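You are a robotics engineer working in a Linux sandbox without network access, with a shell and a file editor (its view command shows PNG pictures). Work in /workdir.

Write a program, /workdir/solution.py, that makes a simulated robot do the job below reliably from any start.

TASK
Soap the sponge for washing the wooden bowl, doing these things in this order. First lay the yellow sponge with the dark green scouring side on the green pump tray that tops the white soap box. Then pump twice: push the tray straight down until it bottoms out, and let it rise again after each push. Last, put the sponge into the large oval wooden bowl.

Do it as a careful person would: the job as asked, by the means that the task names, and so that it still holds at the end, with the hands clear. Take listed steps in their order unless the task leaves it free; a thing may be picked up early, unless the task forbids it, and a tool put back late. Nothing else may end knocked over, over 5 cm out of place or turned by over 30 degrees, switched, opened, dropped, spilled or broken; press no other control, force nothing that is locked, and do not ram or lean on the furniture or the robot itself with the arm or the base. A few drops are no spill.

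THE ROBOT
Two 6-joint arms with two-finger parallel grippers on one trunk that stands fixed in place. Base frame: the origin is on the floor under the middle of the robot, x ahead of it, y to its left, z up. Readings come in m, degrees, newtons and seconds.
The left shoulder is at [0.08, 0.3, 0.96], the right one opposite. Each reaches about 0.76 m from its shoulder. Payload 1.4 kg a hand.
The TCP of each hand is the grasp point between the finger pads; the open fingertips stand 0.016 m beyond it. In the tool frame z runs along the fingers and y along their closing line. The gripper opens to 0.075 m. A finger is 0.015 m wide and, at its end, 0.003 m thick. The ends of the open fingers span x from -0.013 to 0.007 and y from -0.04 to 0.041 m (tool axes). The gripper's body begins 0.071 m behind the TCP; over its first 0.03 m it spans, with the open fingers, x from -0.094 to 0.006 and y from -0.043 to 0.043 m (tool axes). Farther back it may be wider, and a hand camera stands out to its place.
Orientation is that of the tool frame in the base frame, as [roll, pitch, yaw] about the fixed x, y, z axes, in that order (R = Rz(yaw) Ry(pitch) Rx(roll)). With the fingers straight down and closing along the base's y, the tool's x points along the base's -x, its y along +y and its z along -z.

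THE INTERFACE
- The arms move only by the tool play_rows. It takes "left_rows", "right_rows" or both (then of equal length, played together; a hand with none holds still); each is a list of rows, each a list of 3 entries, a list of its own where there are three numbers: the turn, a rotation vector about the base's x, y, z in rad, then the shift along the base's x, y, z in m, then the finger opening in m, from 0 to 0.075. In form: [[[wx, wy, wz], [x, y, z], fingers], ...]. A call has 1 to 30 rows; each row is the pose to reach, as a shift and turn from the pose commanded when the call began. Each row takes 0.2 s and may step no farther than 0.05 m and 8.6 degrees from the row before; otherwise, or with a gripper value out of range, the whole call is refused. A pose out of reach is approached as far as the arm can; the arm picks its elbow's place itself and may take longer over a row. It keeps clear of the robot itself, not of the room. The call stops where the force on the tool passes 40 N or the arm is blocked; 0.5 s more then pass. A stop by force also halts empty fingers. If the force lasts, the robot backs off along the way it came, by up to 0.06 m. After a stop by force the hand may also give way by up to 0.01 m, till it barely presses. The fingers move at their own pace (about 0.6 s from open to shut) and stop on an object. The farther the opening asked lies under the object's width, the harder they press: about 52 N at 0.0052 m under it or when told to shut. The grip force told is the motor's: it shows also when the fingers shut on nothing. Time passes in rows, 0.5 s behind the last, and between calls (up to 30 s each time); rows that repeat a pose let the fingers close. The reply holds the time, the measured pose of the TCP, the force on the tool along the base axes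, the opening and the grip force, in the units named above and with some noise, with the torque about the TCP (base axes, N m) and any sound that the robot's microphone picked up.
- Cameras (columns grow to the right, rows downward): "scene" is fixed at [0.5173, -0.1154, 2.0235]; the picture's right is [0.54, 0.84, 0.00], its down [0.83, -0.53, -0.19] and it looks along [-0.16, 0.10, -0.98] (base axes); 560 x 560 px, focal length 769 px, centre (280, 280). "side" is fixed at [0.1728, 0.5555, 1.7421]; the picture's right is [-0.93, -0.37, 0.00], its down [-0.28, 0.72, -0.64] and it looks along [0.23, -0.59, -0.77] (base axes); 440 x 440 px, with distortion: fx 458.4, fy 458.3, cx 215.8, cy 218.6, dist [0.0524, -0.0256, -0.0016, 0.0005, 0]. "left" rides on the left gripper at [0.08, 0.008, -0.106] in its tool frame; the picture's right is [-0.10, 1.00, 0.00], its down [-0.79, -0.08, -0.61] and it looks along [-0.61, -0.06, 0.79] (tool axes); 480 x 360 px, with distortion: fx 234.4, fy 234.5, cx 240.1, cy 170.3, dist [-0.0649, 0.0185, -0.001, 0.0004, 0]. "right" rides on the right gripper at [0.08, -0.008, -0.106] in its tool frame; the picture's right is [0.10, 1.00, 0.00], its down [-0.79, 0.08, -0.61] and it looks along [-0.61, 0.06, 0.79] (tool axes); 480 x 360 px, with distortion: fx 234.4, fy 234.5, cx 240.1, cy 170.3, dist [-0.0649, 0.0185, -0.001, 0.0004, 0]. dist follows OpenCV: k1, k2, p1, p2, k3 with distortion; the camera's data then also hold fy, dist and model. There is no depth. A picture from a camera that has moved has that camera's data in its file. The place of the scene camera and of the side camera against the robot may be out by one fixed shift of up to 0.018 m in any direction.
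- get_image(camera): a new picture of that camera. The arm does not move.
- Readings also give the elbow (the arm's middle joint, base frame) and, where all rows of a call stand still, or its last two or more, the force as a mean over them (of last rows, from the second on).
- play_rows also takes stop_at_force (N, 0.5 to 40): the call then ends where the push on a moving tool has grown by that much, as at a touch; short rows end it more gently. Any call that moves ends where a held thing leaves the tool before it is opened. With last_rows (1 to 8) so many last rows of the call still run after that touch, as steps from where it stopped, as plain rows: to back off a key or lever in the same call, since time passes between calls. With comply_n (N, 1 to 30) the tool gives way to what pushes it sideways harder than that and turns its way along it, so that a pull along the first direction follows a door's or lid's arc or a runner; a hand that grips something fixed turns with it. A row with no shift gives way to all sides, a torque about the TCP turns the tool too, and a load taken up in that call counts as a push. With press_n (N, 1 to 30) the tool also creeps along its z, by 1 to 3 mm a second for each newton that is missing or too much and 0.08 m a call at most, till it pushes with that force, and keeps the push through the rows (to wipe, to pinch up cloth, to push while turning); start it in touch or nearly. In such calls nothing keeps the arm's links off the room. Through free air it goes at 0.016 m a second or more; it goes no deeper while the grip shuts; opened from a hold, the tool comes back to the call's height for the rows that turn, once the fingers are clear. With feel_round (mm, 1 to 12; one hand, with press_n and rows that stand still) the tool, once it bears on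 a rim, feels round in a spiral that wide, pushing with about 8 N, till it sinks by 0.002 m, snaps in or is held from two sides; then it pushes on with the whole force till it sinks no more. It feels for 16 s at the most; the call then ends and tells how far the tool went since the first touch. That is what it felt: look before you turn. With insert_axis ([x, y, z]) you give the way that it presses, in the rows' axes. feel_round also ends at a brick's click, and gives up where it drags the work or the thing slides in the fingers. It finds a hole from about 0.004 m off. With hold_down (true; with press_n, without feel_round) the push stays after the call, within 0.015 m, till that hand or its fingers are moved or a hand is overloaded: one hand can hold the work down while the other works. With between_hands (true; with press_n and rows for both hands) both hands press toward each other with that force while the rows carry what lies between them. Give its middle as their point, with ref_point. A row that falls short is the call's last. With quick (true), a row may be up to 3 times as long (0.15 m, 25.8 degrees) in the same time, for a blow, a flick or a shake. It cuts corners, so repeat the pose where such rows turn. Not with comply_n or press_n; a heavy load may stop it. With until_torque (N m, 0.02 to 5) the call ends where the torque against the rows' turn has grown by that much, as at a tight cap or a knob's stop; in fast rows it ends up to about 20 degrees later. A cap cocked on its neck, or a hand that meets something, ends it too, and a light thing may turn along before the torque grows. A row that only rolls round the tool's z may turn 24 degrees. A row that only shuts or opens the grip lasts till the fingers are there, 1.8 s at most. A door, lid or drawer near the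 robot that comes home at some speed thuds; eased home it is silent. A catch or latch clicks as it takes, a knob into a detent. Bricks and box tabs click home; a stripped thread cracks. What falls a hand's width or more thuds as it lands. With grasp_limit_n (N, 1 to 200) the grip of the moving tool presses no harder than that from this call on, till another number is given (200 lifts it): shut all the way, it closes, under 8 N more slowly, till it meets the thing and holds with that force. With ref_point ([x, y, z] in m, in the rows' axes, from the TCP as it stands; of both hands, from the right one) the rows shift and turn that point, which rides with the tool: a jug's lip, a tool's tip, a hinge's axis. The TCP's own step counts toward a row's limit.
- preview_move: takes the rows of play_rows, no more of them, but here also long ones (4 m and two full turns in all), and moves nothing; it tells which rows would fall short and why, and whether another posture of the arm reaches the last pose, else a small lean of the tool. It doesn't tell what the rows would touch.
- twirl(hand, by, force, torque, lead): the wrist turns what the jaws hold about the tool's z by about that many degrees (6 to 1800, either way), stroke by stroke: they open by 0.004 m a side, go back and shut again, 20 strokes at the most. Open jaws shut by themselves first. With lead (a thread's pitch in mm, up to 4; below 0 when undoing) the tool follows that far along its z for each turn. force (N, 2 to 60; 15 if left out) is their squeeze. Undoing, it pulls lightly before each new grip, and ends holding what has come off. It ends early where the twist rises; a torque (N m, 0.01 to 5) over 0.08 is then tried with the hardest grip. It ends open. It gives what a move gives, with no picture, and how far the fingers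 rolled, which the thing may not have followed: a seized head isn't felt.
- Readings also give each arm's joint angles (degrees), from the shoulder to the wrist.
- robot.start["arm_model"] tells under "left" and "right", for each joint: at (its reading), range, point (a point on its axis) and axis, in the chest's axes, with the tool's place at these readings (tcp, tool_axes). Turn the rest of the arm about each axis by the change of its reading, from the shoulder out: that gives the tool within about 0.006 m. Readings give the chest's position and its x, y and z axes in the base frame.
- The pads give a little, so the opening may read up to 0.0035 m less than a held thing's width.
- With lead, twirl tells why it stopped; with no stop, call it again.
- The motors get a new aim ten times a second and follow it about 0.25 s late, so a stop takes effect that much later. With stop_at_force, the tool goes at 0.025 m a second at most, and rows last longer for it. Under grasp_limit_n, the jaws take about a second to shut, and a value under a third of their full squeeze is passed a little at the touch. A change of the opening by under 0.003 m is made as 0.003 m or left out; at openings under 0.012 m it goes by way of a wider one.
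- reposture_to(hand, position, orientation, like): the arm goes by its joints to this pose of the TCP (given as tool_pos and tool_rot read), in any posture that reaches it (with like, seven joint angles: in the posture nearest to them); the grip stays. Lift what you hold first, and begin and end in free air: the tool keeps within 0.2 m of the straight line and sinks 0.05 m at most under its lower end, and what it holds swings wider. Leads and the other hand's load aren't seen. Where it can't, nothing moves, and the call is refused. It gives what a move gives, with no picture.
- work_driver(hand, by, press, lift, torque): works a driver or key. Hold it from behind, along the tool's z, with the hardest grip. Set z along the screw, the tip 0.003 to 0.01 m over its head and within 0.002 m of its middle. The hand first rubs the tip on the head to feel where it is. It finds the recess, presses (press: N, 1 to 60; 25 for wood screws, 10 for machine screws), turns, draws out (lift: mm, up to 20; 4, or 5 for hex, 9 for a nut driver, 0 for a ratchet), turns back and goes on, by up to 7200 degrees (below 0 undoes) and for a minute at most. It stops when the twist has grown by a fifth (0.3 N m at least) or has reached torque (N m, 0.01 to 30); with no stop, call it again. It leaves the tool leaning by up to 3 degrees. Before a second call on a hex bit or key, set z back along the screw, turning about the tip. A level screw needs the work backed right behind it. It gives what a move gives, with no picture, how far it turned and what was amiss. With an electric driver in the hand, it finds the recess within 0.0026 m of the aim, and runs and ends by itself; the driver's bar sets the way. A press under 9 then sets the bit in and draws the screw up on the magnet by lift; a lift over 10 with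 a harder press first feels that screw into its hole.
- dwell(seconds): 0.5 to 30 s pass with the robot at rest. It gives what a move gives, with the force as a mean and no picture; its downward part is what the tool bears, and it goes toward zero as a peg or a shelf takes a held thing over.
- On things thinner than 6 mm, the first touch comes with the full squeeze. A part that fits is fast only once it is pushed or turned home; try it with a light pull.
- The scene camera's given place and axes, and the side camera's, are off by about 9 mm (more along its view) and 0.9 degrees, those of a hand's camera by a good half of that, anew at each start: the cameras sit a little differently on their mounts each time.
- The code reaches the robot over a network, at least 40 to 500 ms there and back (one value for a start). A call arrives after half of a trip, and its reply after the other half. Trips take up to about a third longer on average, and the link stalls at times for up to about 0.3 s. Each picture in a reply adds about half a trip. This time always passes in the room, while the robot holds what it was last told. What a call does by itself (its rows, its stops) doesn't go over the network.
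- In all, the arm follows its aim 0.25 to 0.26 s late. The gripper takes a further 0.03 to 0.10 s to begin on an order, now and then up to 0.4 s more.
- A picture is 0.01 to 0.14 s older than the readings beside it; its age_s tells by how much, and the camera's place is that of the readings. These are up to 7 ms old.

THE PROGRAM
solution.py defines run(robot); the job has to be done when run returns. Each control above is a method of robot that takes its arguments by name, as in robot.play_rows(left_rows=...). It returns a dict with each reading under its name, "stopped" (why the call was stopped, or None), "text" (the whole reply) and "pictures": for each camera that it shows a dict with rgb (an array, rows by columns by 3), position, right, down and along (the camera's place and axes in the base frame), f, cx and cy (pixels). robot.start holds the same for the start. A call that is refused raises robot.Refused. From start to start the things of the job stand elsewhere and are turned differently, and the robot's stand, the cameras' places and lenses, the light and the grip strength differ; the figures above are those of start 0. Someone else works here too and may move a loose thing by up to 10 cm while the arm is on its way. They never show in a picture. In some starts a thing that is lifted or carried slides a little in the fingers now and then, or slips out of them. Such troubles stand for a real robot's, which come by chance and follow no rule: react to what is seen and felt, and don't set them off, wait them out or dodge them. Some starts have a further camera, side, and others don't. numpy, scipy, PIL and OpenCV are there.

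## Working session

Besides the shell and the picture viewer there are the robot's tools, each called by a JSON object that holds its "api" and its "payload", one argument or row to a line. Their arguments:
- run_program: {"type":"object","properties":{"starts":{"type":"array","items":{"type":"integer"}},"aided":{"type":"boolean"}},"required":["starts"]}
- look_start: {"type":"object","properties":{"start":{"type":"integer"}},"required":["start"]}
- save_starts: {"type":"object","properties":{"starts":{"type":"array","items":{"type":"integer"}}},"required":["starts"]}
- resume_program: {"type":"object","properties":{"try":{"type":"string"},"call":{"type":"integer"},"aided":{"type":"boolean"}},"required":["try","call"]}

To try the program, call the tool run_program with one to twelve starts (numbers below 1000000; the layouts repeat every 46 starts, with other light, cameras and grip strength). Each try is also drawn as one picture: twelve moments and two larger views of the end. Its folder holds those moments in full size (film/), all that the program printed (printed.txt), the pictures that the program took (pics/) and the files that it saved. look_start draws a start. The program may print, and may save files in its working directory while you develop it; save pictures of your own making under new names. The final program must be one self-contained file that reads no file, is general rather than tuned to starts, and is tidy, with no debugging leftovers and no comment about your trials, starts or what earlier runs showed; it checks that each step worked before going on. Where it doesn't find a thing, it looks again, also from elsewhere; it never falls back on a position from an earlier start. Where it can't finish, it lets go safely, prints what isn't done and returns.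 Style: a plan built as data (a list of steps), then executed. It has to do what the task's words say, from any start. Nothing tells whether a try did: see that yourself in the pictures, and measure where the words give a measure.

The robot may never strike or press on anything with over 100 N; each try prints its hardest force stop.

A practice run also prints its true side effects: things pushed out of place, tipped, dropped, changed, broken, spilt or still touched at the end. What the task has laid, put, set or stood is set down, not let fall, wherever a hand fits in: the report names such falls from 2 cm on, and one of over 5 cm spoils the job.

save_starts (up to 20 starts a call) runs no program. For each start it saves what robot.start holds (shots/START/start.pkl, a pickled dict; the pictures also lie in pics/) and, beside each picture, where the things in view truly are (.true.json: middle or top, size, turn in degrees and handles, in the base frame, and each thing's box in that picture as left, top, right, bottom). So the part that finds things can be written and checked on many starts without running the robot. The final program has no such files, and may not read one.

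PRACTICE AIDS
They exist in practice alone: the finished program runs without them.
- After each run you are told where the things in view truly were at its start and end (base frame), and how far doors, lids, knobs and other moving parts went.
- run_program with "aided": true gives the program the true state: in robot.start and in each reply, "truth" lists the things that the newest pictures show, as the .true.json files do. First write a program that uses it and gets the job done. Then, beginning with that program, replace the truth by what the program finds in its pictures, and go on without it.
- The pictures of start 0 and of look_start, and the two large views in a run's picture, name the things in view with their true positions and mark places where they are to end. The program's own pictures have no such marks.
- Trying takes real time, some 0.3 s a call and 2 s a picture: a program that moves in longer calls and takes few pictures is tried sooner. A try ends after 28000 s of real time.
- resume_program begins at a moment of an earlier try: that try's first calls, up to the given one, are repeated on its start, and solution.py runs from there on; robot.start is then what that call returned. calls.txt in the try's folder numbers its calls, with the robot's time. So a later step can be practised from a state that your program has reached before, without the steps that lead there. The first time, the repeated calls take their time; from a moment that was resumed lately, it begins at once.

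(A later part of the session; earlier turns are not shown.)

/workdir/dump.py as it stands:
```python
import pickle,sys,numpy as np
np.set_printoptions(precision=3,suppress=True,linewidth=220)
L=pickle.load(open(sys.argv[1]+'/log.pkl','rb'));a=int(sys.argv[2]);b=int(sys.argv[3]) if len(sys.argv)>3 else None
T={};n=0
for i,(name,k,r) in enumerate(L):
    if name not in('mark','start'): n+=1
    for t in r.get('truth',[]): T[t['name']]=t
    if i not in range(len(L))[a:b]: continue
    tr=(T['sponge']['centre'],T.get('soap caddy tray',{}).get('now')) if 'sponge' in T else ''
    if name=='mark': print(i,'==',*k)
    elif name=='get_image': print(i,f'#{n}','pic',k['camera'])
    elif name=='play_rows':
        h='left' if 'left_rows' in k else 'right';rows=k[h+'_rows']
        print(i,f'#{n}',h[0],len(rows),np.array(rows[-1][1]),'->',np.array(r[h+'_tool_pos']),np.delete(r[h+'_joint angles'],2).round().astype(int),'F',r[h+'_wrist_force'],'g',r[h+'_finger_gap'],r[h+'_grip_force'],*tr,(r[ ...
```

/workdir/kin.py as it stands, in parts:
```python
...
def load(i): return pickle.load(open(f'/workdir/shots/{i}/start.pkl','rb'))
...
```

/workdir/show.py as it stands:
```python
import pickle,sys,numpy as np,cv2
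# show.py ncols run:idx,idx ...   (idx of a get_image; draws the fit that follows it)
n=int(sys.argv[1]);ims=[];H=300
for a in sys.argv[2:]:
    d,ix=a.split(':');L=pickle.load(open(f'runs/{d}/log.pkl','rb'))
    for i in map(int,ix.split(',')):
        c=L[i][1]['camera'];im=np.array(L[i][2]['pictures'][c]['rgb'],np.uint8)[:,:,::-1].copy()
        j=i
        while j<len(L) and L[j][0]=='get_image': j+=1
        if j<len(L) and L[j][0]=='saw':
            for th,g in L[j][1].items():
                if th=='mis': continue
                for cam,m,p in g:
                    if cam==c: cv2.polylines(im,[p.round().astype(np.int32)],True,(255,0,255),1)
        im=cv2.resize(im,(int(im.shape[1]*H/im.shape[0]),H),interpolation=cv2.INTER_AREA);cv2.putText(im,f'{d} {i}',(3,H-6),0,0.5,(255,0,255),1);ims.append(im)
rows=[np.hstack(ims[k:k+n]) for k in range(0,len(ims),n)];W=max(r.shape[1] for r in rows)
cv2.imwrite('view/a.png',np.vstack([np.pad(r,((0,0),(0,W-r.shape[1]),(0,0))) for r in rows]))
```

```bash
cd /workdir && python dump.py runs/011_start12 40 58 | cut -c1-200; python - <<E
import pickle
L=pickle.load(open('/workdir/runs/011_start12/log.pkl','rb'));last=None
for i,(n,k,r) in enumerate(L):
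    for t in r.get('truth',[]):
        if t['name']=='washing-up soap caddy' and (t['centre'],t['yaw'])!=last: last=(t['centre'],t['yaw']);print(i,n,last,t.get('tilt'))
E
head -22 runs/011_start36/printed.txt; python dump.py runs/011_start36 80 90 | cut -c1-220; python show.py 4 011_start12:47,48,54,57 011_start36:81,87,41,46
```

```text
40 #38 l 3 [-0.001 -0.001 -0.01 ] -> [ 0.457 -0.048  0.942] [ 38  32  78  33  71 -34] F [1.5, -1.0, -0.3] g 0.075 0.0 [0.458, -0.045, 0.926] -0.0 
41 #39 l 5 [0. 0. 0.] -> [ 0.458 -0.05   0.944] [ 38  32  78  32  71 -34] F [-1.6, 1.9, 1.8] g 0.0319 9.0 [0.462, -0.045, 0.927] -0.0 stopped in row 2 (left hand): the held thing left the tool; the co
42 #40 pic left
43 #41 l 5 [0.   0.   0.04] -> [ 0.458 -0.049  0.979] [ 38  32  70  41  71 -34] F [-3.5, 2.5, -2.4] g 0.0317 8.4 [0.462, -0.045, 0.959] -0.0 
44 #42 pic left
45 #43 l 18 [0.121 0.245 0.041] -> [0.579 0.194 1.028] [ 10  43  37  70  72 -51] F [8.7, -2.1, 4.5] g 0.0317 8.3 [0.581, 0.196, 1.011] -0.0 
46 #44 l 2 [-0.     0.003 -0.008] -> [0.579 0.197 1.016] [  9  43  40  68  72 -51] F [6.8, -1.1, 3.4] g 0.0317 8.4 [0.581, 0.199, 0.999] -0.0 
47 #45 pic left
48 #46 pic left
50 #48 l 18 [-0.028 -0.032  0.007] -> [0.549 0.164 1.028] [  9  40  43  73  56 -63] F [6.7, -0.7, 3.4] g 0.0317 8.5 [0.551, 0.163, 1.011] -0.0 
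51 #49 l 5 [ 0.004 -0.012 -0.031] -> [0.555 0.155 0.991] [ 10  40  52  64  57 -61] F [7.1, -0.8, 2.4] g 0.0317 8.1 [0.558, 0.157, 0.973] -0.0 
52 #50 l 2 [-0.002 -0.003  0.007] -> [0.553 0.152 0.99 ] [ 10  39  53  63  58 -61] F [0.3, 0.2, -1.2] g 0.0317 8.3 [0.556, 0.155, 0.973] -0.0 
53 #51 l 2 [ 0.001 -0.001  0.007] -> [0.553 0.152 0.996] [ 10  39  53  63  58 -61] F [2.0, -0.2, -1.5] g 0.0317 7.9 [0.556, 0.154, 0.979] -0.0 
54 #52 pic left
55 #53 l 5 [0. 0. 0.] -> [0.553 0.152 1.002] [ 10  38  52  64  58 -61] F [-2.0, 0.1, -3.0] g 0.0749 0.1 [0.562, 0.149, 0.926] -0.0 
56 #54 l 6 [-0.005  0.021  0.056] -> [0.548 0.171 1.066] [  8  47  21  86  57 -64] F [-4.9, -0.2, -2.8] g 0.0749 0.1 [0.562, 0.149, 0.926] -0.0 
57 #55 pic left
0 start ([0.552, 0.157, 0.932], -77.0) 1
51 play_rows ([0.489, 0.123, 0.93], -69.0) 0
== 1 #0 find the sponge, the soap box and the bowl
  13 saw box 0.87/0.83/0.80/0.53 d[ 9 -2  0] 0° bowl 0.77/0.85/0.81/0.62 d[11 -3 -1] 0° sponge 0.91/0.91/0.80/0.63 d[ 9 -3  1] -0°
== 15 #12 lay the sponge on the tray
fetch left 11.8 50.0 -0.0 relay left 19.1
  18 saw sponge 0.75 d[-1  2  0] 0° mis z5 [1 1 0]
  off [11.  1. 28.] 2.0
  23 saw sponge 0.85 d[-2  0  0] 0° mis z5 [1 1 0]
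  off [1. 3. 2.] 1.0
  27 gripped l g6.2 33mm true-believed [ 4 -2  0] top 18
  29 lifted l g5.8 32mm true-believed [ 6 -1 -4] top 21
seat 19 9.1
  32 vantage l g5.7 32mm true-believed [ 5 -2 -3] top 21
  33 saw box 0.64 d[ 0  2 -1] 1° mis z5 [1 0 0]
seat 19 9.0
  38 release l g5.4 32mm true-believed [ 7 -2 -4] top 21
  41 saw sponge 0.32 d[7 0 0] 4° mis z2 [ 1 10  0]
== 43 #35 pump the first time
  46 saw sponge 0.76 d[ 1 -1  1] 1° mis z7 [1 2 0]
  push left tilt 55: 14.2 mm 1.8 N 0.0049
  push left tilt 55: 15.9 mm 0.8 N 0.0058
  push left tilt 55: 19.7 mm 1.9 N 0.0075
  push left tilt 55: 22.4 mm 4.4 N 0.008
80 #75 l 3 [-0.003  0.003  0.012] -> [0.619 0.196 1.022] [ 13  34  61  37 102  18] F [1.5, 0.4, -0.5] g 0.075 0.1 [0.65, 0.203, 0.973] -0.0 
81 #76 pic left
83 #78 l 5 [ 0.013  0.004 -0.033] -> [0.63  0.197 1.009] [ 12  35  65  30 102  18] F [1.8, -0.6, 2.6] g 0.075 0.0 [0.65, 0.203, 0.973] -0.0 
84 #79 l 4 [ 0.002  0.003 -0.019] -> [0.634 0.202 0.993] [ 12  36  66  29 103  18] F [-6.8, 1.9, -0.6] g 0.075 0.0 [0.65, 0.207, 0.972] 0.0051 
85 #80 l 1 [-0.002 -0.002 -0.003] -> [0.633 0.202 0.991] [ 12  37  65  30 103  18] F [-1.5, 0.6, 2.5] g 0.075 0.2 [0.65, 0.207, 0.973] 0.0054 
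86 #81 l 5 [0. 0. 0.] -> [0.635 0.201 0.992] [ 12  37  65  29 102  18] F [-1.4, 0.5, 2.6] g 0.0322 3.1 [0.651, 0.204, 0.967] 0.008 
87 #82 pic left
88 #83 l 5 [0.   0.   0.04] -> [0.635 0.2   1.007] [ 12  37  61  33 103  18] F [3.3, 0.4, 2.2] g 0.0318 1.1 [0.651, 0.21, 0.977] 0.0011 stopped in row 3 (left hand): the held thing left the tool; the comman
89 #84 l 20 [-0.395  0.01   0.179] -> [0.256 0.21  1.177] [ 28 -18  75  87  95   3] F [1.7, 1.1, 1.0] g 0.075 0.0 [0.657, 0.229, 0.973] -0.0 
```

View /workdir/view/a.png

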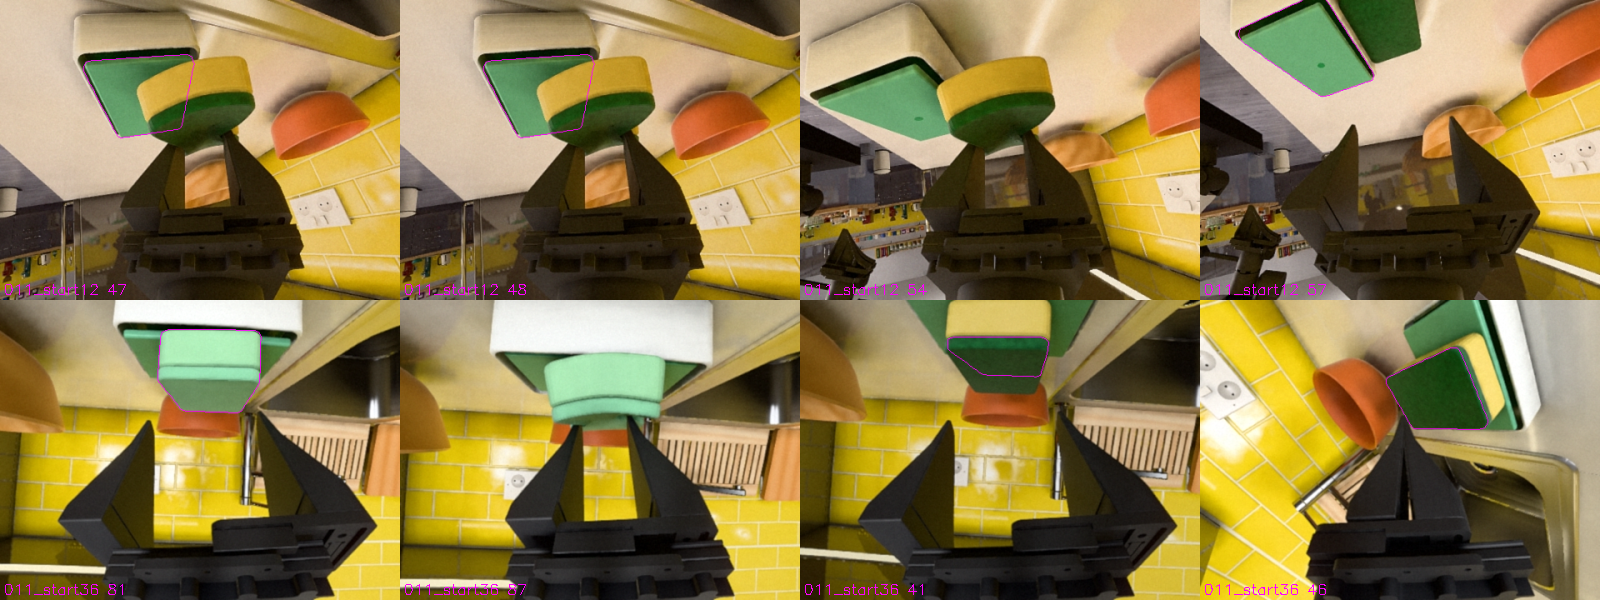

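```bash
cd /workdir && cat > moves.py <<'E'
import pickle,sys,glob,numpy as np
np.set_printoptions(precision=3,suppress=True,linewidth=220)
for d in sorted(sum([glob.glob('runs/'+a+'*') for a in sys.argv[1:]],[])):
    try: L=pickle.load(open(d+'/log.pkl','rb'))
    except Exception: continue
    last={};prev=L[0][2]
    for i,(n,k,r) in enumerate(L):
        for t in r.get('truth',[]):
            if t['name'] in('washing-up soap caddy','wooden dough bowl','sponge'):
                c=np.array(t['centre']);p=last.get(t['name']);last[t['name']]=c
                if p is not None and np.linalg.norm(c-p)>0.02 and n=='play_rows':
                    h='left' if 'left_rows' in k else 'right'
                    if t['name']=='sponge' and (0.02<prev[h+'_finger_gap']<0.05): continue
                    print(d[5:],i,t['name'][:8],p,'->',c,h,np.array(prev[h+'_tool_pos']),np.array(r[h+'_tool_pos']),'t',prev['time_s'],r['time_s'],'gap',prev[h+'_finger_gap'])
        if n=='play_rows': prev=r
E
python moves.py 00 01; cat runs/011_start12/calls.txt | sed -n 44,54p | cut -c1-200; ls runs/011_start12 runs/011_start12/film
```

```text
44 101.1 s play_rows
45 102.3 s play_rows
46 102.6 s get_image
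47 104.7 s play_rows
48 106.7 s play_rows
49 107.0 s get_image
50 117.4 s play_rows
51 117.7 s get_image
52 125.1 s play_rows
53 125.4 s get_image
54 131.4 s play_rows
runs/011_start12:
calls.txt
film
film.png
log.pkl
pics
printed.txt
solution.py

runs/011_start12/film:
00_0s.png
01_18s.png
02_41s.png
03_63s.png
04_81s.png
05_92s.png
06_117s.png
07_132s.png
08_155s.png
09_176s.png
10_194s.png
11_219s.pngTraceback (most recent call last):
  File "/workdir/moves.py", line 6, in <module>
    last={};prev=L[0][2]
                 ~~~~^^^
IndexError: tuple index out of range
```

```bash
cd /workdir && ls && cat build.sh && wc -l head.py k_*.py devlog.py && cat head.py k_kin.py k_world.py
```

```text
an1.py
bowlfit.py
build.sh
chroma.py
closetest.py
cols.py
devlog.py
dump.py
head.py
k_aided.py
k_eyes.py
k_job.py
k_kin.py
k_move.py
k_plan.py
k_see.py
k_view.py
k_world.py
kin.py
lib0.py
mont.py
moves.py
old
pics
pics.py
plantest.py
rect.py
replay.py
runs
seeshow.py
seetest.py
shape.py
shots
show.py
solution.py
start0
stats.py
study.py
study2.py
study3.py
summ.py
survtest.py
t.py
tile.py
tipfit.py
tipref.pkl
tips.py
tiptest.py
view
#!/bin/bash
# build.sh dev|final
P="head.py k_kin.py k_world.py k_view.py k_see.py k_eyes.py k_plan.py k_move.py k_job.py"
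if [ "$1" = final ]; then cat $P | grep -v '#DBG' > solution.py; else cat $P devlog.py > solution.py; fi
python -c "import ast;ast.parse(open('solution.py').read())" && wc -l solution.py
   13 head.py
   34 k_aided.py
  111 k_eyes.py
  274 k_job.py
   69 k_kin.py
  139 k_move.py
  176 k_plan.py
  201 k_see.py
  148 k_view.py
  171 k_world.py
   48 devlog.py
 1384 total
import functools
import itertools
from dataclasses import dataclass, replace

import cv2
import numpy as np
from scipy import ndimage
from scipy.optimize import least_squares
from scipy.spatial.transform import Rotation


class Setback(Exception):
    """A step did not go as planned; it may be tried again."""


# ---------------------------------------------------------------- the arms
HANDS = ("left", "right")
SIDE = {"left": 1.0, "right": -1.0}
UP = np.array([0.0, 0.0, 1.0])
UPPER_ARM, FOREARM, WRIST_LINK = 0.264, 0.2522, 0.074
FOREARM_BEND = np.radians(13.76)
WRIST_IN_TOOL = np.array([-0.044, 0.0, -0.1663])
JOINT_LOW = np.radians([-100.0, -88.0, 16.0, -88.0, -88.0, -118.0])
JOINT_HIGH = np.radians([100.0, 118.0, 175.0, 88.0, 88.0, 118.0])


def arm_base(hand):
    return np.array([0.06, 0.3 * SIDE[hand], 0.96])


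def turn(axis, angle):
    """Rotation matrices about a base axis (0, 1 or 2), for any array of angles."""
    angle = np.asarray(angle, float)
    i, j = (axis + 1) % 3, (axis + 2) % 3
    m = np.zeros(angle.shape + (3, 3))
    m[..., axis, axis] = 1.0
    m[..., i, i] = m[..., j, j] = np.cos(angle)
    m[..., j, i] = np.sin(angle)
    m[..., i, j] = -np.sin(angle)
    return m


def apply(rot, vec):
    return np.einsum("...ij,...j->...i", rot, vec)


def tool_axes(heading, tilt, roll=0.0, spin=0.0):
    """Fingers down, leaning by tilt towards heading, rolled about that heading, spun about themselves."""
    return turn(2, heading) @ turn(0, roll) @ turn(1, np.pi - np.asarray(tilt)) @ turn(2, spin)


def forward(hand, q):
    """TCP, tool axes and the points shoulder, elbow, joint 4, wrist, joint 5 motor for joint angles q."""
    q = np.asarray(q, float)
    swing = turn(2, q[..., 0])
    shoulder = arm_base(hand) + 0.02 * swing[..., 0]
    elbow = shoulder + UPPER_ARM * (swing @ turn(1, q[..., 1]))[..., 2]
    joint4 = elbow + FOREARM * (swing @ turn(1, q[..., 1] + q[..., 2] - FOREARM_BEND))[..., 2]
    link = swing @ turn(1, q[..., 1] + q[..., 2] + q[..., 3])
    wrist = joint4 + WRIST_LINK * link[..., 2]
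    rot = link @ turn(0, q[..., 4]) @ turn(2, q[..., 5])
    points = np.stack([shoulder, elbow, joint4, wrist, wrist - 0.06 * link[..., 0]], -2)
    return wrist - apply(rot, WRIST_IN_TOOL), rot, points


def inverse(hand, pos, rot):
    """Joint angles for tool poses, and their least distance from a joint's end (negative: out of reach)."""
    wrist = pos + apply(rot, WRIST_IN_TOOL) - arm_base(hand)
    swing = np.arctan2(wrist[..., 1], wrist[..., 0])
    local = turn(2, -swing) @ rot
    pitch = np.arctan2(local[..., 0, 2], local[..., 2, 2]) % (2 * np.pi)
    side = -np.arcsin(np.clip(local[..., 1, 2], -1, 1))
    spin = np.arctan2(local[..., 1, 0], local[..., 1, 1])
    out = np.hypot(wrist[..., 0], wrist[..., 1]) - 0.02 - WRIST_LINK * np.sin(pitch)
    high = wrist[..., 2] - WRIST_LINK * np.cos(pitch)
    cosine = (out ** 2 + high ** 2 - UPPER_ARM ** 2 - FOREARM ** 2) / (2 * UPPER_ARM * FOREARM)
    bend = np.arccos(np.clip(cosine, -1, 1))
    lift = np.arctan2(out, high) - np.arctan2(FOREARM * np.sin(bend), UPPER_ARM + FOREARM * np.cos(bend))
    elbow = bend + FOREARM_BEND
    q = np.stack([swing, lift, elbow, pitch - lift - elbow, side, spin], -1)
    slack = np.minimum(q - JOINT_LOW, JOINT_HIGH - q).min(-1)
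    return q, slack - np.maximum(cosine - 1, 0)


# ---------------------------------------------------------------- the things and the room
WORKTOP = 0.91
SPONGE = np.array([0.09, 0.06, 0.032])
BOX = np.array([0.13, 0.09, 0.048])
TRAY = np.array([0.116, 0.076, 0.008])
BOWL = np.array([0.34, 0.233, 0.104])
BOWL_OUTSIDE = ([0.40, 0.52, 0.70, 0.82, 0.877, 0.935, 1.0], [0.0, 0.008, 0.02, 0.035, 0.055, 0.08, 0.104])
BOWL_INSIDE = ([0.0, 0.40, 0.52, 0.67, 0.77, 0.83, 0.89, 0.95], [0.010, 0.011, 0.016, 0.028, 0.042, 0.06, 0.082, 0.104])
FINGER_END = ((0.016, (-0.0075, 0.003), 0.0025), (-0.016, (-0.04, 0.0015), 0.0093))
OPEN, PINCH, SHUT = 0.075, 0.032, 0.0
SAG = 0.01


@dataclass
class Pose:
    pos: np.ndarray
    rot: np.ndarray

    @property
    def yaw(self):
        return float(np.arctan2(self.rot[1, 0], self.rot[0, 0]))

    def __matmul__(self, other):
        return Pose(self.pos + apply(self.rot, other.pos), self.rot @ other.rot)

    def __getitem__(self, index):
        return Pose(self.pos[index], self.rot[index])

    def inverted(self):
        back = np.swapaxes(self.rot, -1, -2)
        return Pose(-apply(back, self.pos), back)

    def shifted(self, shift):
        return Pose(self.pos + shift, self.rot)

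    def carry(self, points):
        """Points given in this frame, in the outer frame."""
        return self.pos[..., None, :] + points @ np.swapaxes(self.rot, -1, -2)

    def local(self, points):
        return (points - self.pos) @ self.rot


def grid(*axes):
    return [a.ravel() for a in np.meshgrid(*axes, indexing="ij")]


def level_unit(vec):
    return vec * [1, 1, 0] / np.hypot(vec[0], vec[1])


def heading_of(vec):
    return np.arctan2(vec[..., 1], vec[..., 0])


def angle_between(rot_a, rot_b):
    return np.arccos(np.clip((np.sum(rot_a * rot_b, (-1, -2)) - 1) / 2, -1, 1))


def corner_distance(*overs):
    """Distance from the region in which all of these coordinates are negative."""
    over = np.stack(overs, -1)
    return np.linalg.norm(np.maximum(over, 0), axis=-1) + np.minimum(over.max(-1), 0)


def box_distance(points, half):
    return corner_distance(*np.moveaxis(np.abs(points) - half, -1, 0))


def bowl_reach(points):
    """0 in the bowl's middle, 1 at its rim."""
    return np.hypot(points[..., 0] / BOWL[0], points[..., 1] / BOWL[1]) * 2


@functools.cache
def bowl_field(cell=0.0025):
    cells = np.moveaxis(np.indices((104, 84, 80)), 0, -1) * cell
    reach = bowl_reach(cells)
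    solid = (reach <= 1) & (cells[..., 2] <= np.interp(reach, *BOWL_INSIDE))
    field = np.where(solid, 0.5 - ndimage.distance_transform_edt(solid), ndimage.distance_transform_edt(~solid) - 0.5)
    return field * cell, cell


def bowl_distance(points):
    field, cell = bowl_field()
    folded = np.concatenate([np.abs(points[..., :2]), points[..., 2:]], -1)
    return ndimage.map_coordinates(field, np.moveaxis(folded, -1, 0) / cell, order=1, mode="nearest")


def hand_balls(gap):
    """Balls (x, y, z, radius) round the hand and its camera; the radii allow for the wrist's play."""
    finger = [(-0.002, 0.002, 0.011, 0.005), (-0.003, 0.003, 0.0, 0.009), (-0.006, 0.005, -0.016, 0.013),
              (-0.009, 0.008, -0.034, 0.018), (-0.013, 0.010, -0.055, 0.024)]
    balls = [(x, side * (gap / 2 + y), z, r) for x, y, z, r in finger for side in (-1, 1)]
    balls += [(x, y, -0.088, r) for x, r in ((-0.012, 0.027), (-0.045, 0.03), (-0.078, 0.03)) for y in (-0.03, 0.03)]
    balls += [(-0.044, 0, -0.125, 0.045), (0.012, 0, -0.122, 0.018), (0.036, 0, -0.119, 0.018),
              (0.06, 0, -0.116, 0.019), (0.085, 0, -0.113, 0.032)]
    return np.array(balls)


def sponge_balls():
    x, y = grid([-0.031, 0.0, 0.031], [-0.016, 0.016])
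    return np.column_stack([x, y, 0 * x, np.full(len(x), SPONGE[2] / 2)])


def arm_balls(tool, links, gap, held=None):
    """Centres and radii of balls round the whole arm, with the sponge if held gives its pose in the tool."""
    balls = hand_balls(gap)
    if held is not None:
        sponge = sponge_balls()
        balls = np.vstack([balls, np.column_stack([held.carry(sponge[:, :3]), sponge[:, 3]])])
    share = np.array([[0.5, 0.5, 0, 0, 0], [0, 1, 0, 0, 0], [0, 0.67, 0.33, 0, 0], [0, 0.33, 0.67, 0, 0],
                      [0, 0, 1, 0, 0], [0, 0, 0, 1, 0], [0, 0, 0, 0, 1]])
    centres = np.concatenate([tool.carry(balls[:, :3]), share @ links], -2)
    return centres, np.concatenate([balls[:, 3], [0.04, 0.05, 0.04, 0.04, 0.05, 0.045, 0.045]])


class Room:
    """What the cameras have shown. Box and bowl are posed at their foot, the sponge at its middle.
    front and left bound the part of the worktop that is known to bear things."""

    def __init__(self):
        self.sponge = self.box = self.bowl = None
        self.front, self.left = np.inf, -np.inf
        self.misread = {hand: Pose(SAG * UP, np.eye(3)) for hand in HANDS}

    def as_read(self, hand, tool):
        """What the motors read when the hand truly has this pose."""
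        return Pose(tool.pos + self.misread[hand].pos, self.misread[hand].rot @ tool.rot)

    def as_true(self, hand, tool):
        return Pose(tool.pos - self.misread[hand].pos, self.misread[hand].rot.T @ tool.rot)

    def joints_for(self, hand, tool):
        tool = self.as_read(hand, tool)
        return inverse(hand, tool.pos, tool.rot)

    def sponge_on_tray(self):
        place = self.box.local(self.sponge.pos) - (BOX[2] + SPONGE[2] / 2) * UP
        return np.all(np.abs(place) < [0.03, 0.022, 0.01])

    def is_free(self, places, radius):
        """Whether these places lie on known worktop, with so much room to the box and the bowl."""
        x, y = places[:, 0], places[:, 1]
        return ((x >= self.front) & (y <= self.left) & (y > self.right_end() + 0.1)
                & (box_distance(self.box.local(places), BOX * [0.5, 0.5, 1]) > radius)
                & (bowl_distance(self.bowl.local(places + 0.08 * UP)) > radius))

    def right_end(self):
        """Tall furniture may stand beside the worktop: only as far as the bowl lies is the room known to be free."""
        if self.bowl is None:
            return -0.3
        return min(-0.3, self.bowl.pos[1] - np.hypot(*(self.bowl.rot[1, :2] * BOWL[:2] / 2)))

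    def clearance(self, hand, q, gap, held=None, with_sponge=False):
        """Centres of the arm's balls and their distance from the worktop, the things, the furniture and the other arm."""
        pos, rot, links = forward(hand, q)
        centres, radii = arm_balls(self.as_true(hand, Pose(pos, rot)), links, gap, held)
        x, y, z = np.moveaxis(centres, -1, 0)
        gaps = [z - WORKTOP, corner_distance(0.25 - x, y - self.right_end()), corner_distance(0.5 - x, 1.39 - z),
                corner_distance(x - 0.24, y * SIDE[hand] + 0.22)]
        if self.box is not None:
            gaps.append(box_distance(self.box.local(centres), BOX * [0.5, 0.5, 1]))
        if self.bowl is not None:
            gaps.append(bowl_distance(self.bowl.local(centres)))
            gaps.append(corner_distance(0.7 - x, self.bowl.pos[1] + 0.13 - y, z - WORKTOP - BOWL[2]))
        if with_sponge and self.sponge is not None:
            gaps.append(box_distance(self.sponge.local(centres), SPONGE / 2))
        return centres, np.min(gaps, 0) - radii
```

```bash
cd /workdir && cat k_view.py k_see.py
```

```text
# ---------------------------------------------------------------- pictures
def spin_of(vec):
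    return Rotation.from_rotvec(vec).as_matrix()


def hull_order(pixels):
    return cv2.convexHull(pixels.astype(np.float32), returnPoints=False)[:, 0]


def outside_by(corners, pixels):
    """Signed distance of pixels from the convex hull of the corners."""
    ring = corners[hull_order(corners)]
    edges = np.roll(ring, -1, 0) - ring
    normals = edges[:, ::-1] * [1, -1] / np.maximum(np.linalg.norm(edges, axis=1, keepdims=True), 1e-9)
    return (pixels @ normals.T - np.sum(ring * normals, 1)).max(1)


def camera_pose(picture):
    u, _, vt = np.linalg.svd(np.array([picture["right"], picture["down"], picture["along"]], float))
    return Pose(np.array(picture["position"], float), (u @ vt).T)


class View:
    """A picture with its camera. Pixels are 'flat' once the lens distortion is taken out."""

    def __init__(self, picture, camera, tool=None):
        self.pos, self.axes = camera.pos, camera.rot.T
        self.focal = np.array([picture["f"], picture.get("fy", picture["f"])], float)
        self.centre = np.array([picture["cx"], picture["cy"]], float)
        self.dist = np.array(picture.get("dist", np.zeros(5)), float)
        self.rgb = cv2.GaussianBlur(np.asarray(picture["rgb"], np.float32) / 255, (0, 0), 0.8)
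        self.hue, self.sat, self.val = np.moveaxis(cv2.cvtColor(self.rgb, cv2.COLOR_RGB2HSV), -1, 0)
        self.white = max(np.percentile(self.val, 92), 0.5)
        self.hidden = np.zeros(self.val.shape, bool)
        self.carried = np.zeros(self.val.shape, bool)
        self.tool = tool
        self.pivot = self.pos if tool is None else tool.pos
        self.doubt = np.repeat([0.007, 0.011] if tool is None else [0.007, 0.05], 3)

    def skew(self, error):
        """What a pose error of the camera, in units of its doubt, does to the world that it sees."""
        shift, rot = error[:3] * self.doubt[:3], spin_of(error[3:] * self.doubt[3:])
        return Pose(self.pivot - rot @ self.pivot + shift, rot)

    def depth(self, points):
        return (points - self.pos) @ self.axes[2]

    def project_flat(self, points):
        local = (points - self.pos) @ self.axes.T
        return local[..., :2] / np.maximum(local[..., 2:], 0.02) * self.focal + self.centre

    def project(self, points):
        x, y = np.moveaxis(np.clip((self.project_flat(points) - self.centre) / self.focal, -1.6, 1.6), -1, 0)
        k1, k2, p1, p2, k3 = self.dist
        r2 = x * x + y * y
        gain = 1 + r2 * (k1 + r2 * (k2 + r2 * k3))
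        bent = [x * gain + 2 * p1 * x * y + p2 * (r2 + 2 * x * x), y * gain + p1 * (r2 + 2 * y * y) + 2 * p2 * x * y]
        return np.stack(bent, -1) * self.focal + self.centre

    def flatten(self, pixels):
        matrix = np.array([[self.focal[0], 0, self.centre[0]], [0, self.focal[1], self.centre[1]], [0, 0, 1]])
        pixels = np.asarray(pixels, float).reshape(-1, 1, 2)
        return cv2.undistortPoints(pixels, matrix, self.dist, P=matrix).reshape(-1, 2)

    def on_level(self, pixels, height, near=None):
        """Where the rays through these pixels meet a level plane; rays that only graze it end beside the point near."""
        xy = (self.flatten(pixels) - self.centre) / self.focal
        rays = np.column_stack([xy, np.ones(len(xy))]) @ self.axes
        rays /= np.linalg.norm(rays, axis=1, keepdims=True)
        fall, pull = np.minimum(rays[:, 2], -0.05), 0.0 if near is None else 0.03
        beside = 0.0 if near is None else rays @ (near - self.pos)
        return self.pos + rays * (((height - self.pos[2]) * fall + pull * beside) / (fall ** 2 + pull))[:, None]

    def ahead(self):
        """For each pixel, how far ahead of the robot it lies at the height of the bowl's rim."""
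        rows, columns = np.indices(self.val.shape).reshape(2, -1)
        return self.on_level(np.column_stack([columns, rows]), WORKTOP + BOWL[2])[:, 0].reshape(self.val.shape)

    def mint(self):
        """How much each pixel looks like the soaped sponge, which is a paler and lighter green than the tray."""
        red, green = self.rgb[..., 0], self.rgb[..., 1]
        greenness = np.interp(self.hue, [65, 90, 155, 180], [0, 1, 1, 0]) * np.interp(self.sat, [0.08, 0.18], [0, 1])
        return (greenness * np.interp(red / (green + 1e-3), [0.35, 0.75], [0, 1]) * np.sqrt(red / self.white)).astype(np.float32)

    def sample(self, image, pixels):
        pixels = np.asarray(pixels, np.float32)
        return cv2.remap(image, pixels[..., 0], pixels[..., 1], cv2.INTER_LINEAR, borderMode=cv2.BORDER_REPLICATE)

    def rim(self, points, count=100):
        """Points spread evenly along the outline that a convex body shows, and their outward normals in the picture."""
        ring = points[hull_order(self.project_flat(points))]
        ring = np.vstack([ring, ring[:1]])
        run = np.append(0, np.cumsum(np.linalg.norm(np.diff(self.project_flat(ring), axis=0), axis=1)))
        rim = np.column_stack([np.interp(np.arange(count) * run[-1] / count, run, axis) for axis in ring.T])
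        along = np.roll(self.project(rim), -1, 0) - np.roll(self.project(rim), 1, 0)
        return rim, along[:, ::-1] * [1, -1] / np.maximum(np.linalg.norm(along, axis=1, keepdims=True), 1e-9)

    def silhouette(self, points):
        mask = np.zeros(self.val.shape, np.uint8)
        cv2.fillPoly(mask, [np.round(self.project(self.rim(points)[0]) * 8).astype(np.int32)], 1, shift=3)
        return mask > 0

    def covered_by(self, centres, radii):
        mask = np.zeros(self.val.shape, np.uint8)
        for pixel, radius, depth in zip(self.project(centres), radii, self.depth(centres)):
            if depth > 1.2 * radius:
                cv2.circle(mask, np.round(pixel).astype(int).tolist(), int(self.focal[0] * radius / depth), 1, -1)
        return mask > 0

    def outline(self, blob, hidden, most=120):
        """Flat pixels on a convex blob's edge, without dents, the picture's border and what borders on hidden pixels."""
        contours = cv2.findContours(blob.astype(np.uint8), cv2.RETR_EXTERNAL, cv2.CHAIN_APPROX_NONE)[0]
        contour = np.vstack([c[:, 0] for c in contours]).astype(float)
        along = np.roll(contour, -4, 0) - np.roll(contour, 4, 0)
        normal = along[:, ::-1] * [-1, 1] / np.maximum(np.linalg.norm(along, axis=1, keepdims=True), 1e-9)
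        steps = np.arange(-2.5, 3.1, 0.5)
        colours = self.sample(self.rgb, contour[:, None] + normal[:, None] * steps[:, None])
        slope = np.linalg.norm(np.diff(colours, axis=1), axis=2) ** 3 + 1e-12
        edge = contour + normal * (slope @ (steps[:-1] + 0.25) / slope.sum(1))[:, None]
        keep = np.all((contour > 2) & (contour < np.array(blob.shape[::-1]) - 3), 1)
        keep &= outside_by(contour, contour) > -2.5
        keep &= self.sample(hidden.astype(np.float32), (contour + 4 * normal)[None])[0] < 0.5
        edge = edge[keep]
        return self.flatten(edge[:: max(1, len(edge) // most)]) if len(edge) else edge

    def coloured(self, hue_from, hue_to, sat, val):
        return (self.hue > hue_from) & (self.hue < hue_to) & (self.sat > sat) & (self.val > val * self.white)


MOUNT_SHIFTS = np.column_stack(grid(*[np.arange(-0.015, 0.0151, 0.00125)] * 3))


def fingertip_fit(view):
    """How well each shift of a hand camera on its mount lays the open fingertips on edges in its picture."""
    light = np.sqrt(view.val)
    score = np.zeros(len(MOUNT_SHIFTS))
    for side in (-1, 1):
        ends = [(x, side * (OPEN / 2 + 0.0005 + y), z) for z, xs, thick in FINGER_END for x in xs for y in (0, thick)]
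        rim, normal = view.rim(view.tool.carry(np.array(ends)), 60)
        tip = view.tool.local(rim)[:, 2] > -0.012
        pixels = view.project(rim[tip] - (MOUNT_SHIFTS @ view.tool.rot.T)[:, None])
        step = view.sample(light, pixels + 1.5 * normal[tip]) - view.sample(light, pixels - 1.5 * normal[tip])
        score += np.clip(step, -0.05, 0.3).mean(1)
    return score


# ---------------------------------------------------------------- finding things
def slab(size, middle=0.0):
    """Points on a block with rounded edges."""
    round_, up = grid(np.radians([0, 45, 90]), np.radians([0, 45, 90]))
    radii = np.array([0.005, 0.005, 0.002])
    corner = size / 2 - radii + radii * np.column_stack([np.cos(up) * np.cos(round_), np.cos(up) * np.sin(round_), np.sin(up)])
    signs = np.column_stack(grid([-1, 1], [-1, 1], [-1, 1]))
    return np.unique((signs[:, None] * corner).reshape(-1, 3).round(6), axis=0) + middle * UP


def bowl_shell():
    ring, angle = grid(np.arange(len(BOWL_OUTSIDE[0])), np.radians(np.arange(0, 360, 10)))
    reach, height = np.array(BOWL_OUTSIDE)[:, ring]
    return np.column_stack([reach * BOWL[0] / 2 * np.cos(angle), reach * BOWL[1] / 2 * np.sin(angle), height])


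SHAPES = {"pad": slab(SPONGE * [1, 1, 0.25], SPONGE[2] * 0.375), "sponge": slab(SPONGE),
          "tray": slab(TRAY, BOX[2] - TRAY[2] / 2), "bowl": bowl_shell()}
STANDING = np.array([0.08, 0.08, 0.002, 0.015, 0.015, 1.0])
SHOWN_BY = {"sponge": ("pad", "sponge"), "box": ("tray",), "bowl": ("bowl",)}


def masks(view, shape, soaped):
    """Masks, by several thresholds, in one of which the shape should stand out. Soap turns the sponge pale green."""
    green = view.coloured(70, 175, 0.15, 0.08)
    red = view.rgb[..., 0] / view.white
    if shape == "bowl":
        return [view.coloured(26, *limits) for limits in ((44, 0.6, 0.4), (42, 0.5, 0.5), (39, 0.42, 0.6), (39, 0.66, 0.55))]
    if shape == "tray":
        return [green & (red > level) for level in (0.17, 0.26, 0.34)]
    if soaped:
        pale = view.rgb[..., 0] / (view.rgb[..., 1] + 1e-3)
        return [green & (pale > level) & (red > 0.17) for level in (0.45, 0.56, 0.6, 0.64, 0.68, 0.72)] * (shape == "sponge")
    pads = [green & (red < level) for level in (0.2, 0.28, 0.4, 0.6)]
    return pads if shape == "pad" else [pad | view.coloured(40, 100, sat, 0.2) for pad, sat in zip(pads, (0.45, 0.55, 0.5, 0.45))]


def opened(mask, width):
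    return cv2.morphologyEx(mask.astype(np.uint8), cv2.MORPH_OPEN, np.ones((width, width), np.uint8))


def blobs(view, shape, soaped, rest, near):
    """Patches of the shape's colour over the worktop that have about its size; a carried sponge does not part them."""
    found = []
    size = np.ptp(SHAPES[shape], axis=0)
    for mask in masks(view, shape, soaped):
        mask = opened(mask & ~view.carried, 3 if view.tool is None else 5)
        _, parts, stats, _ = cv2.connectedComponentsWithStats(mask, connectivity=4)
        joined = cv2.connectedComponents(mask | view.carried, connectivity=4)[1]
        patches = [parts == label for label in np.flatnonzero(stats[:, cv2.CC_STAT_AREA] > 60)[1:]]
        parted = [patch for patch in patches if joined[patch][0] in joined[view.carried][:1]]
        for blob in patches + [a | b for a, b in itertools.combinations(parted, 2)]:
            area = blob.sum()
            height = rest + SHAPES[shape][:, 2].mean()
            place = view.on_level(np.argwhere(blob).mean(0)[::-1], height, near and near.pos)[0]
            share = area * (view.depth(place) / view.focal[0]) ** 2 / (size[0] * size[1])
            if (0.04 < share < 3 and 0.2 < place[0] < 1.1 and -0.7 < place[1] < 0.6
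                    and (near is None or np.linalg.norm((place - near.pos)[:2]) < 0.2)
                    and all(np.sum(blob ^ other) > 0.04 * area for other, _ in found)):
                found.append((blob, place))
    return found


@dataclass
class Sighting:
    view: View
    thing: str
    shape: str
    edge: np.ndarray
    pose: Pose = None
    skew: Pose = None
    merit: float = 0.0


def adjust(sightings, guesses, doubt=STANDING):
    """Poses of the things and skews of the views that best explain the outlines, and what is left unexplained."""
    views = list({id(s.view): s.view for s in sightings}.values())

    def unpack(x):
        x = x[len(sightings):].reshape(-1, 6)
        poses = {name: Pose(guesses[name].pos + step[:3], spin_of(step[3:]) @ guesses[name].rot)
                 for name, step in zip(guesses, x * doubt)}
        return poses, {id(view): view.skew(error) for view, error in zip(views, x[len(guesses):])}

    def residuals(x, slack):
        poses, skews = unpack(x)
        parts = [x]
        for s, halo in zip(sightings, x):
            corners = s.view.project_flat((skews[id(s.view)] @ poses[s.thing]).carry(SHAPES[s.shape]))
            off = (outside_by(corners, s.edge) + 1.5 * halo) / (0.8 + 0.006 * np.ptp(s.edge, axis=0).max()) / slack
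            parts.append(np.sign(off) * np.sqrt(np.log1p(off ** 2) * 60 / max(len(off), 60)))
        return np.concatenate(parts)

    x = np.zeros(len(sightings) + 6 * (len(guesses) + len(views)))
    for slack in (20, 5, 1):
        x = least_squares(residuals, x, args=(slack,), ftol=3e-3 if slack > 1 else 1e-3, xtol=1e-3, max_nfev=20).x
    return *unpack(x), np.sum(residuals(x, 1) ** 2)


def fit_outline(sighting, blob, hidden, guess, doubt):
    """The sighting with the pose that suits its outline best, and a merit from 0 to 1 for how well that explains the blob."""
    view = sighting.view
    poses, skews, unexplained = adjust([sighting], {sighting.thing: guess}, doubt)
    fitted = replace(sighting, pose=poses[sighting.thing], skew=skews[id(view)])
    corners = (fitted.skew @ fitted.pose).carry(SHAPES[sighting.shape])
    whole = view.silhouette(corners)
    overlap = np.sum(blob & whole) / np.sum(blob | (whole & ~hidden))
    flat = view.project_flat(corners).astype(np.float32)
    share = min(np.sum(blob) / cv2.contourArea(flat[hull_order(flat)]), 1)
    fitted.merit = overlap ** 3 * share ** 0.5 * np.exp(-unexplained / 100)
    if sighting.shape == "bowl":
        fitted.merit *= min(np.median(view.val[blob]) / view.white / 0.75, 1) ** 3
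    return fitted


def sightings_in(view, thing, stances, soaped=False, near=None, doubt=STANDING):
    """Every patch that may show the thing in one of the stances (poses over the origin), the most telling first."""
    found = []
    for shape, stance in itertools.product(SHOWN_BY[thing], stances):
        for blob, place in blobs(view, shape, soaped, stance.pos[2], near):
            hidden = view.hidden & ~blob
            if shape == "tray":
                hidden |= view.coloured(40, 100, 0.5, 0.3)
            if shape == "bowl" and view.tool is None:
                hidden |= view.ahead > view.ahead[blob].max() - 0.012
            sighting = Sighting(view, thing, shape, view.outline(blob, hidden))
            if len(sighting.edge) < 25:
                continue
            guesses = [Pose(place * [1, 1, 0], turn(2, yaw)) @ stance for yaw in np.radians(np.arange(0, 180, 15))]
            misses = [np.abs(outside_by(view.project_flat(g.carry(SHAPES[shape])), sighting.edge)).mean() for g in guesses]
            for guess in [guesses[np.argmin(misses)]] + [near] * (near is not None):
                fitted = fit_outline(sighting, blob, hidden, guess, doubt)
                if near is not None:
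                    moved = np.linalg.norm((fitted.pose.pos - near.pos)[:2])
                    fitted.merit *= (0.8 + 0.2 * np.exp(-(moved / 0.01) ** 2)) * (1 - 0.4 * np.sin(fitted.pose.yaw - near.yaw) ** 2)
                found.append(fitted)
    return sorted(found, key=lambda s: -s.merit)


def mint_contrast(view, pose, trials, reach):
    """For trial poses near this one, the share of the sponge's outline that parts pale green from what is less so."""
    rim, normal = view.rim(pose.carry(SHAPES["sponge"]), 60)
    pixels = view.project(trials.carry(pose.local(rim)))
    inside, outside = (view.sample(view.mint, pixels + side * reach * normal) for side in (-1, 1))
    seen = np.all((pixels > 0) & (pixels < view.val.shape[::-1]), -1)
    seen &= (view.sample(view.hidden.astype(np.float32), pixels + reach * normal) == 0) | (inside > 0.3)
    return np.where(seen, np.clip((inside - outside) / 0.15, -1, 1) * np.minimum(inside / 0.45, 1), 0.5).mean(-1)


def soaped_sponge_near(view, guess):
    """Thresholds hardly part the soaped sponge from the tray, so its outline is tried out round a guessed pose."""
    rng = np.random.default_rng(0)
    best = guess[None]
    for scale, reach, count in ((1.0, 4.5, 30000), (0.4, 3.5, 6000), (0.2, 2.5, 4000), (0.1, 2.5, 3000)):
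        steps = rng.normal(0, scale, (count, 6)) * [0.012, 0.012, 0.01, 0.04, 0.04, 0.09]
        parents = best[np.arange(count) % len(best.pos)]
        trials = Pose(parents.pos + steps[:, :3], spin_of(steps[:, 3:]) @ parents.rot)
        contrast = mint_contrast(view, best[0], trials, reach)
        best = trials[np.argsort(-contrast)[:30]]
    blob = view.silhouette(best[0].carry(SHAPES["sponge"]))
    if contrast.max() < 0.72 or blob.sum() < 500:
        return []
    hidden = view.hidden & (view.mint < 0.3)
    sighting = Sighting(view, "sponge", "sponge", view.outline(blob, hidden))
    start = Pose(np.append(best.pos[0, :2], guess.pos[2]), turn(2, best[0].yaw - guess.yaw) @ guess.rot)
    return [replace(fit_outline(sighting, blob, hidden, start, STANDING), merit=contrast.max() ** 4)] if len(sighting.edge) > 25 else []


def agreeing(sightings):
    """Of one thing's sightings, the set from different views that tells the most about one place."""
    def backing(anchor):
        best = {}
        for s in sightings:
            rays = np.array([anchor.pose.pos, (s.skew @ s.pose).pos]) - s.view.pos
            lengths = np.linalg.norm(rays, axis=1)
            apart = np.linalg.norm(rays[0] / lengths[0] - rays[1] / lengths[1])
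            if (apart < 2.5 * s.view.doubt[3] + 0.05 / lengths[1] and abs(np.sin(s.pose.yaw - anchor.pose.yaw)) < 0.5
                    and abs(s.pose.pos[2] - anchor.pose.pos[2]) < 0.008):
                best.setdefault(id(s.view), s)
        return [anchor] + [s for key, s in best.items() if key != id(anchor.view)]

    def weight(group):
        mirrored = np.exp(-(max(-group[0].pose.pos[1] - 0.36, 0) / 0.1) ** 2)
        return sum(s.merit ** 2 for s in group) * mirrored * (1.0 if group[0].view.tool is None else 0.8)

    sightings = sorted((s for s in sightings if s.merit > 0.2), key=lambda s: -s.merit)
    return max(map(backing, sightings), key=weight, default=[])


def front_edge(view, behind):
    """Where the bright worktop ends towards the robot, searched for from a line that is known to lie on it."""
    x = np.arange(behind + 0.03, 0.2, -0.005)
    points = np.column_stack(grid(x, np.linspace(-0.25, 0.15, 21), WORKTOP)).reshape(len(x), -1, 3)
    pixels = view.project(points)
    seen = np.all((pixels > 0) & (pixels < view.val.shape[::-1]), -1) & (view.sample(view.hidden.astype(np.float32), pixels) == 0)
    light = view.sample(view.val, pixels)
    bright = seen & (light > 0.6 * np.percentile(light[:6], 70))
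    dark = np.sum(seen & ~bright, 1) > np.maximum(2 * bright.sum(1), 4)
    return x[dark.argmax()] if dark.any() else np.nan
```

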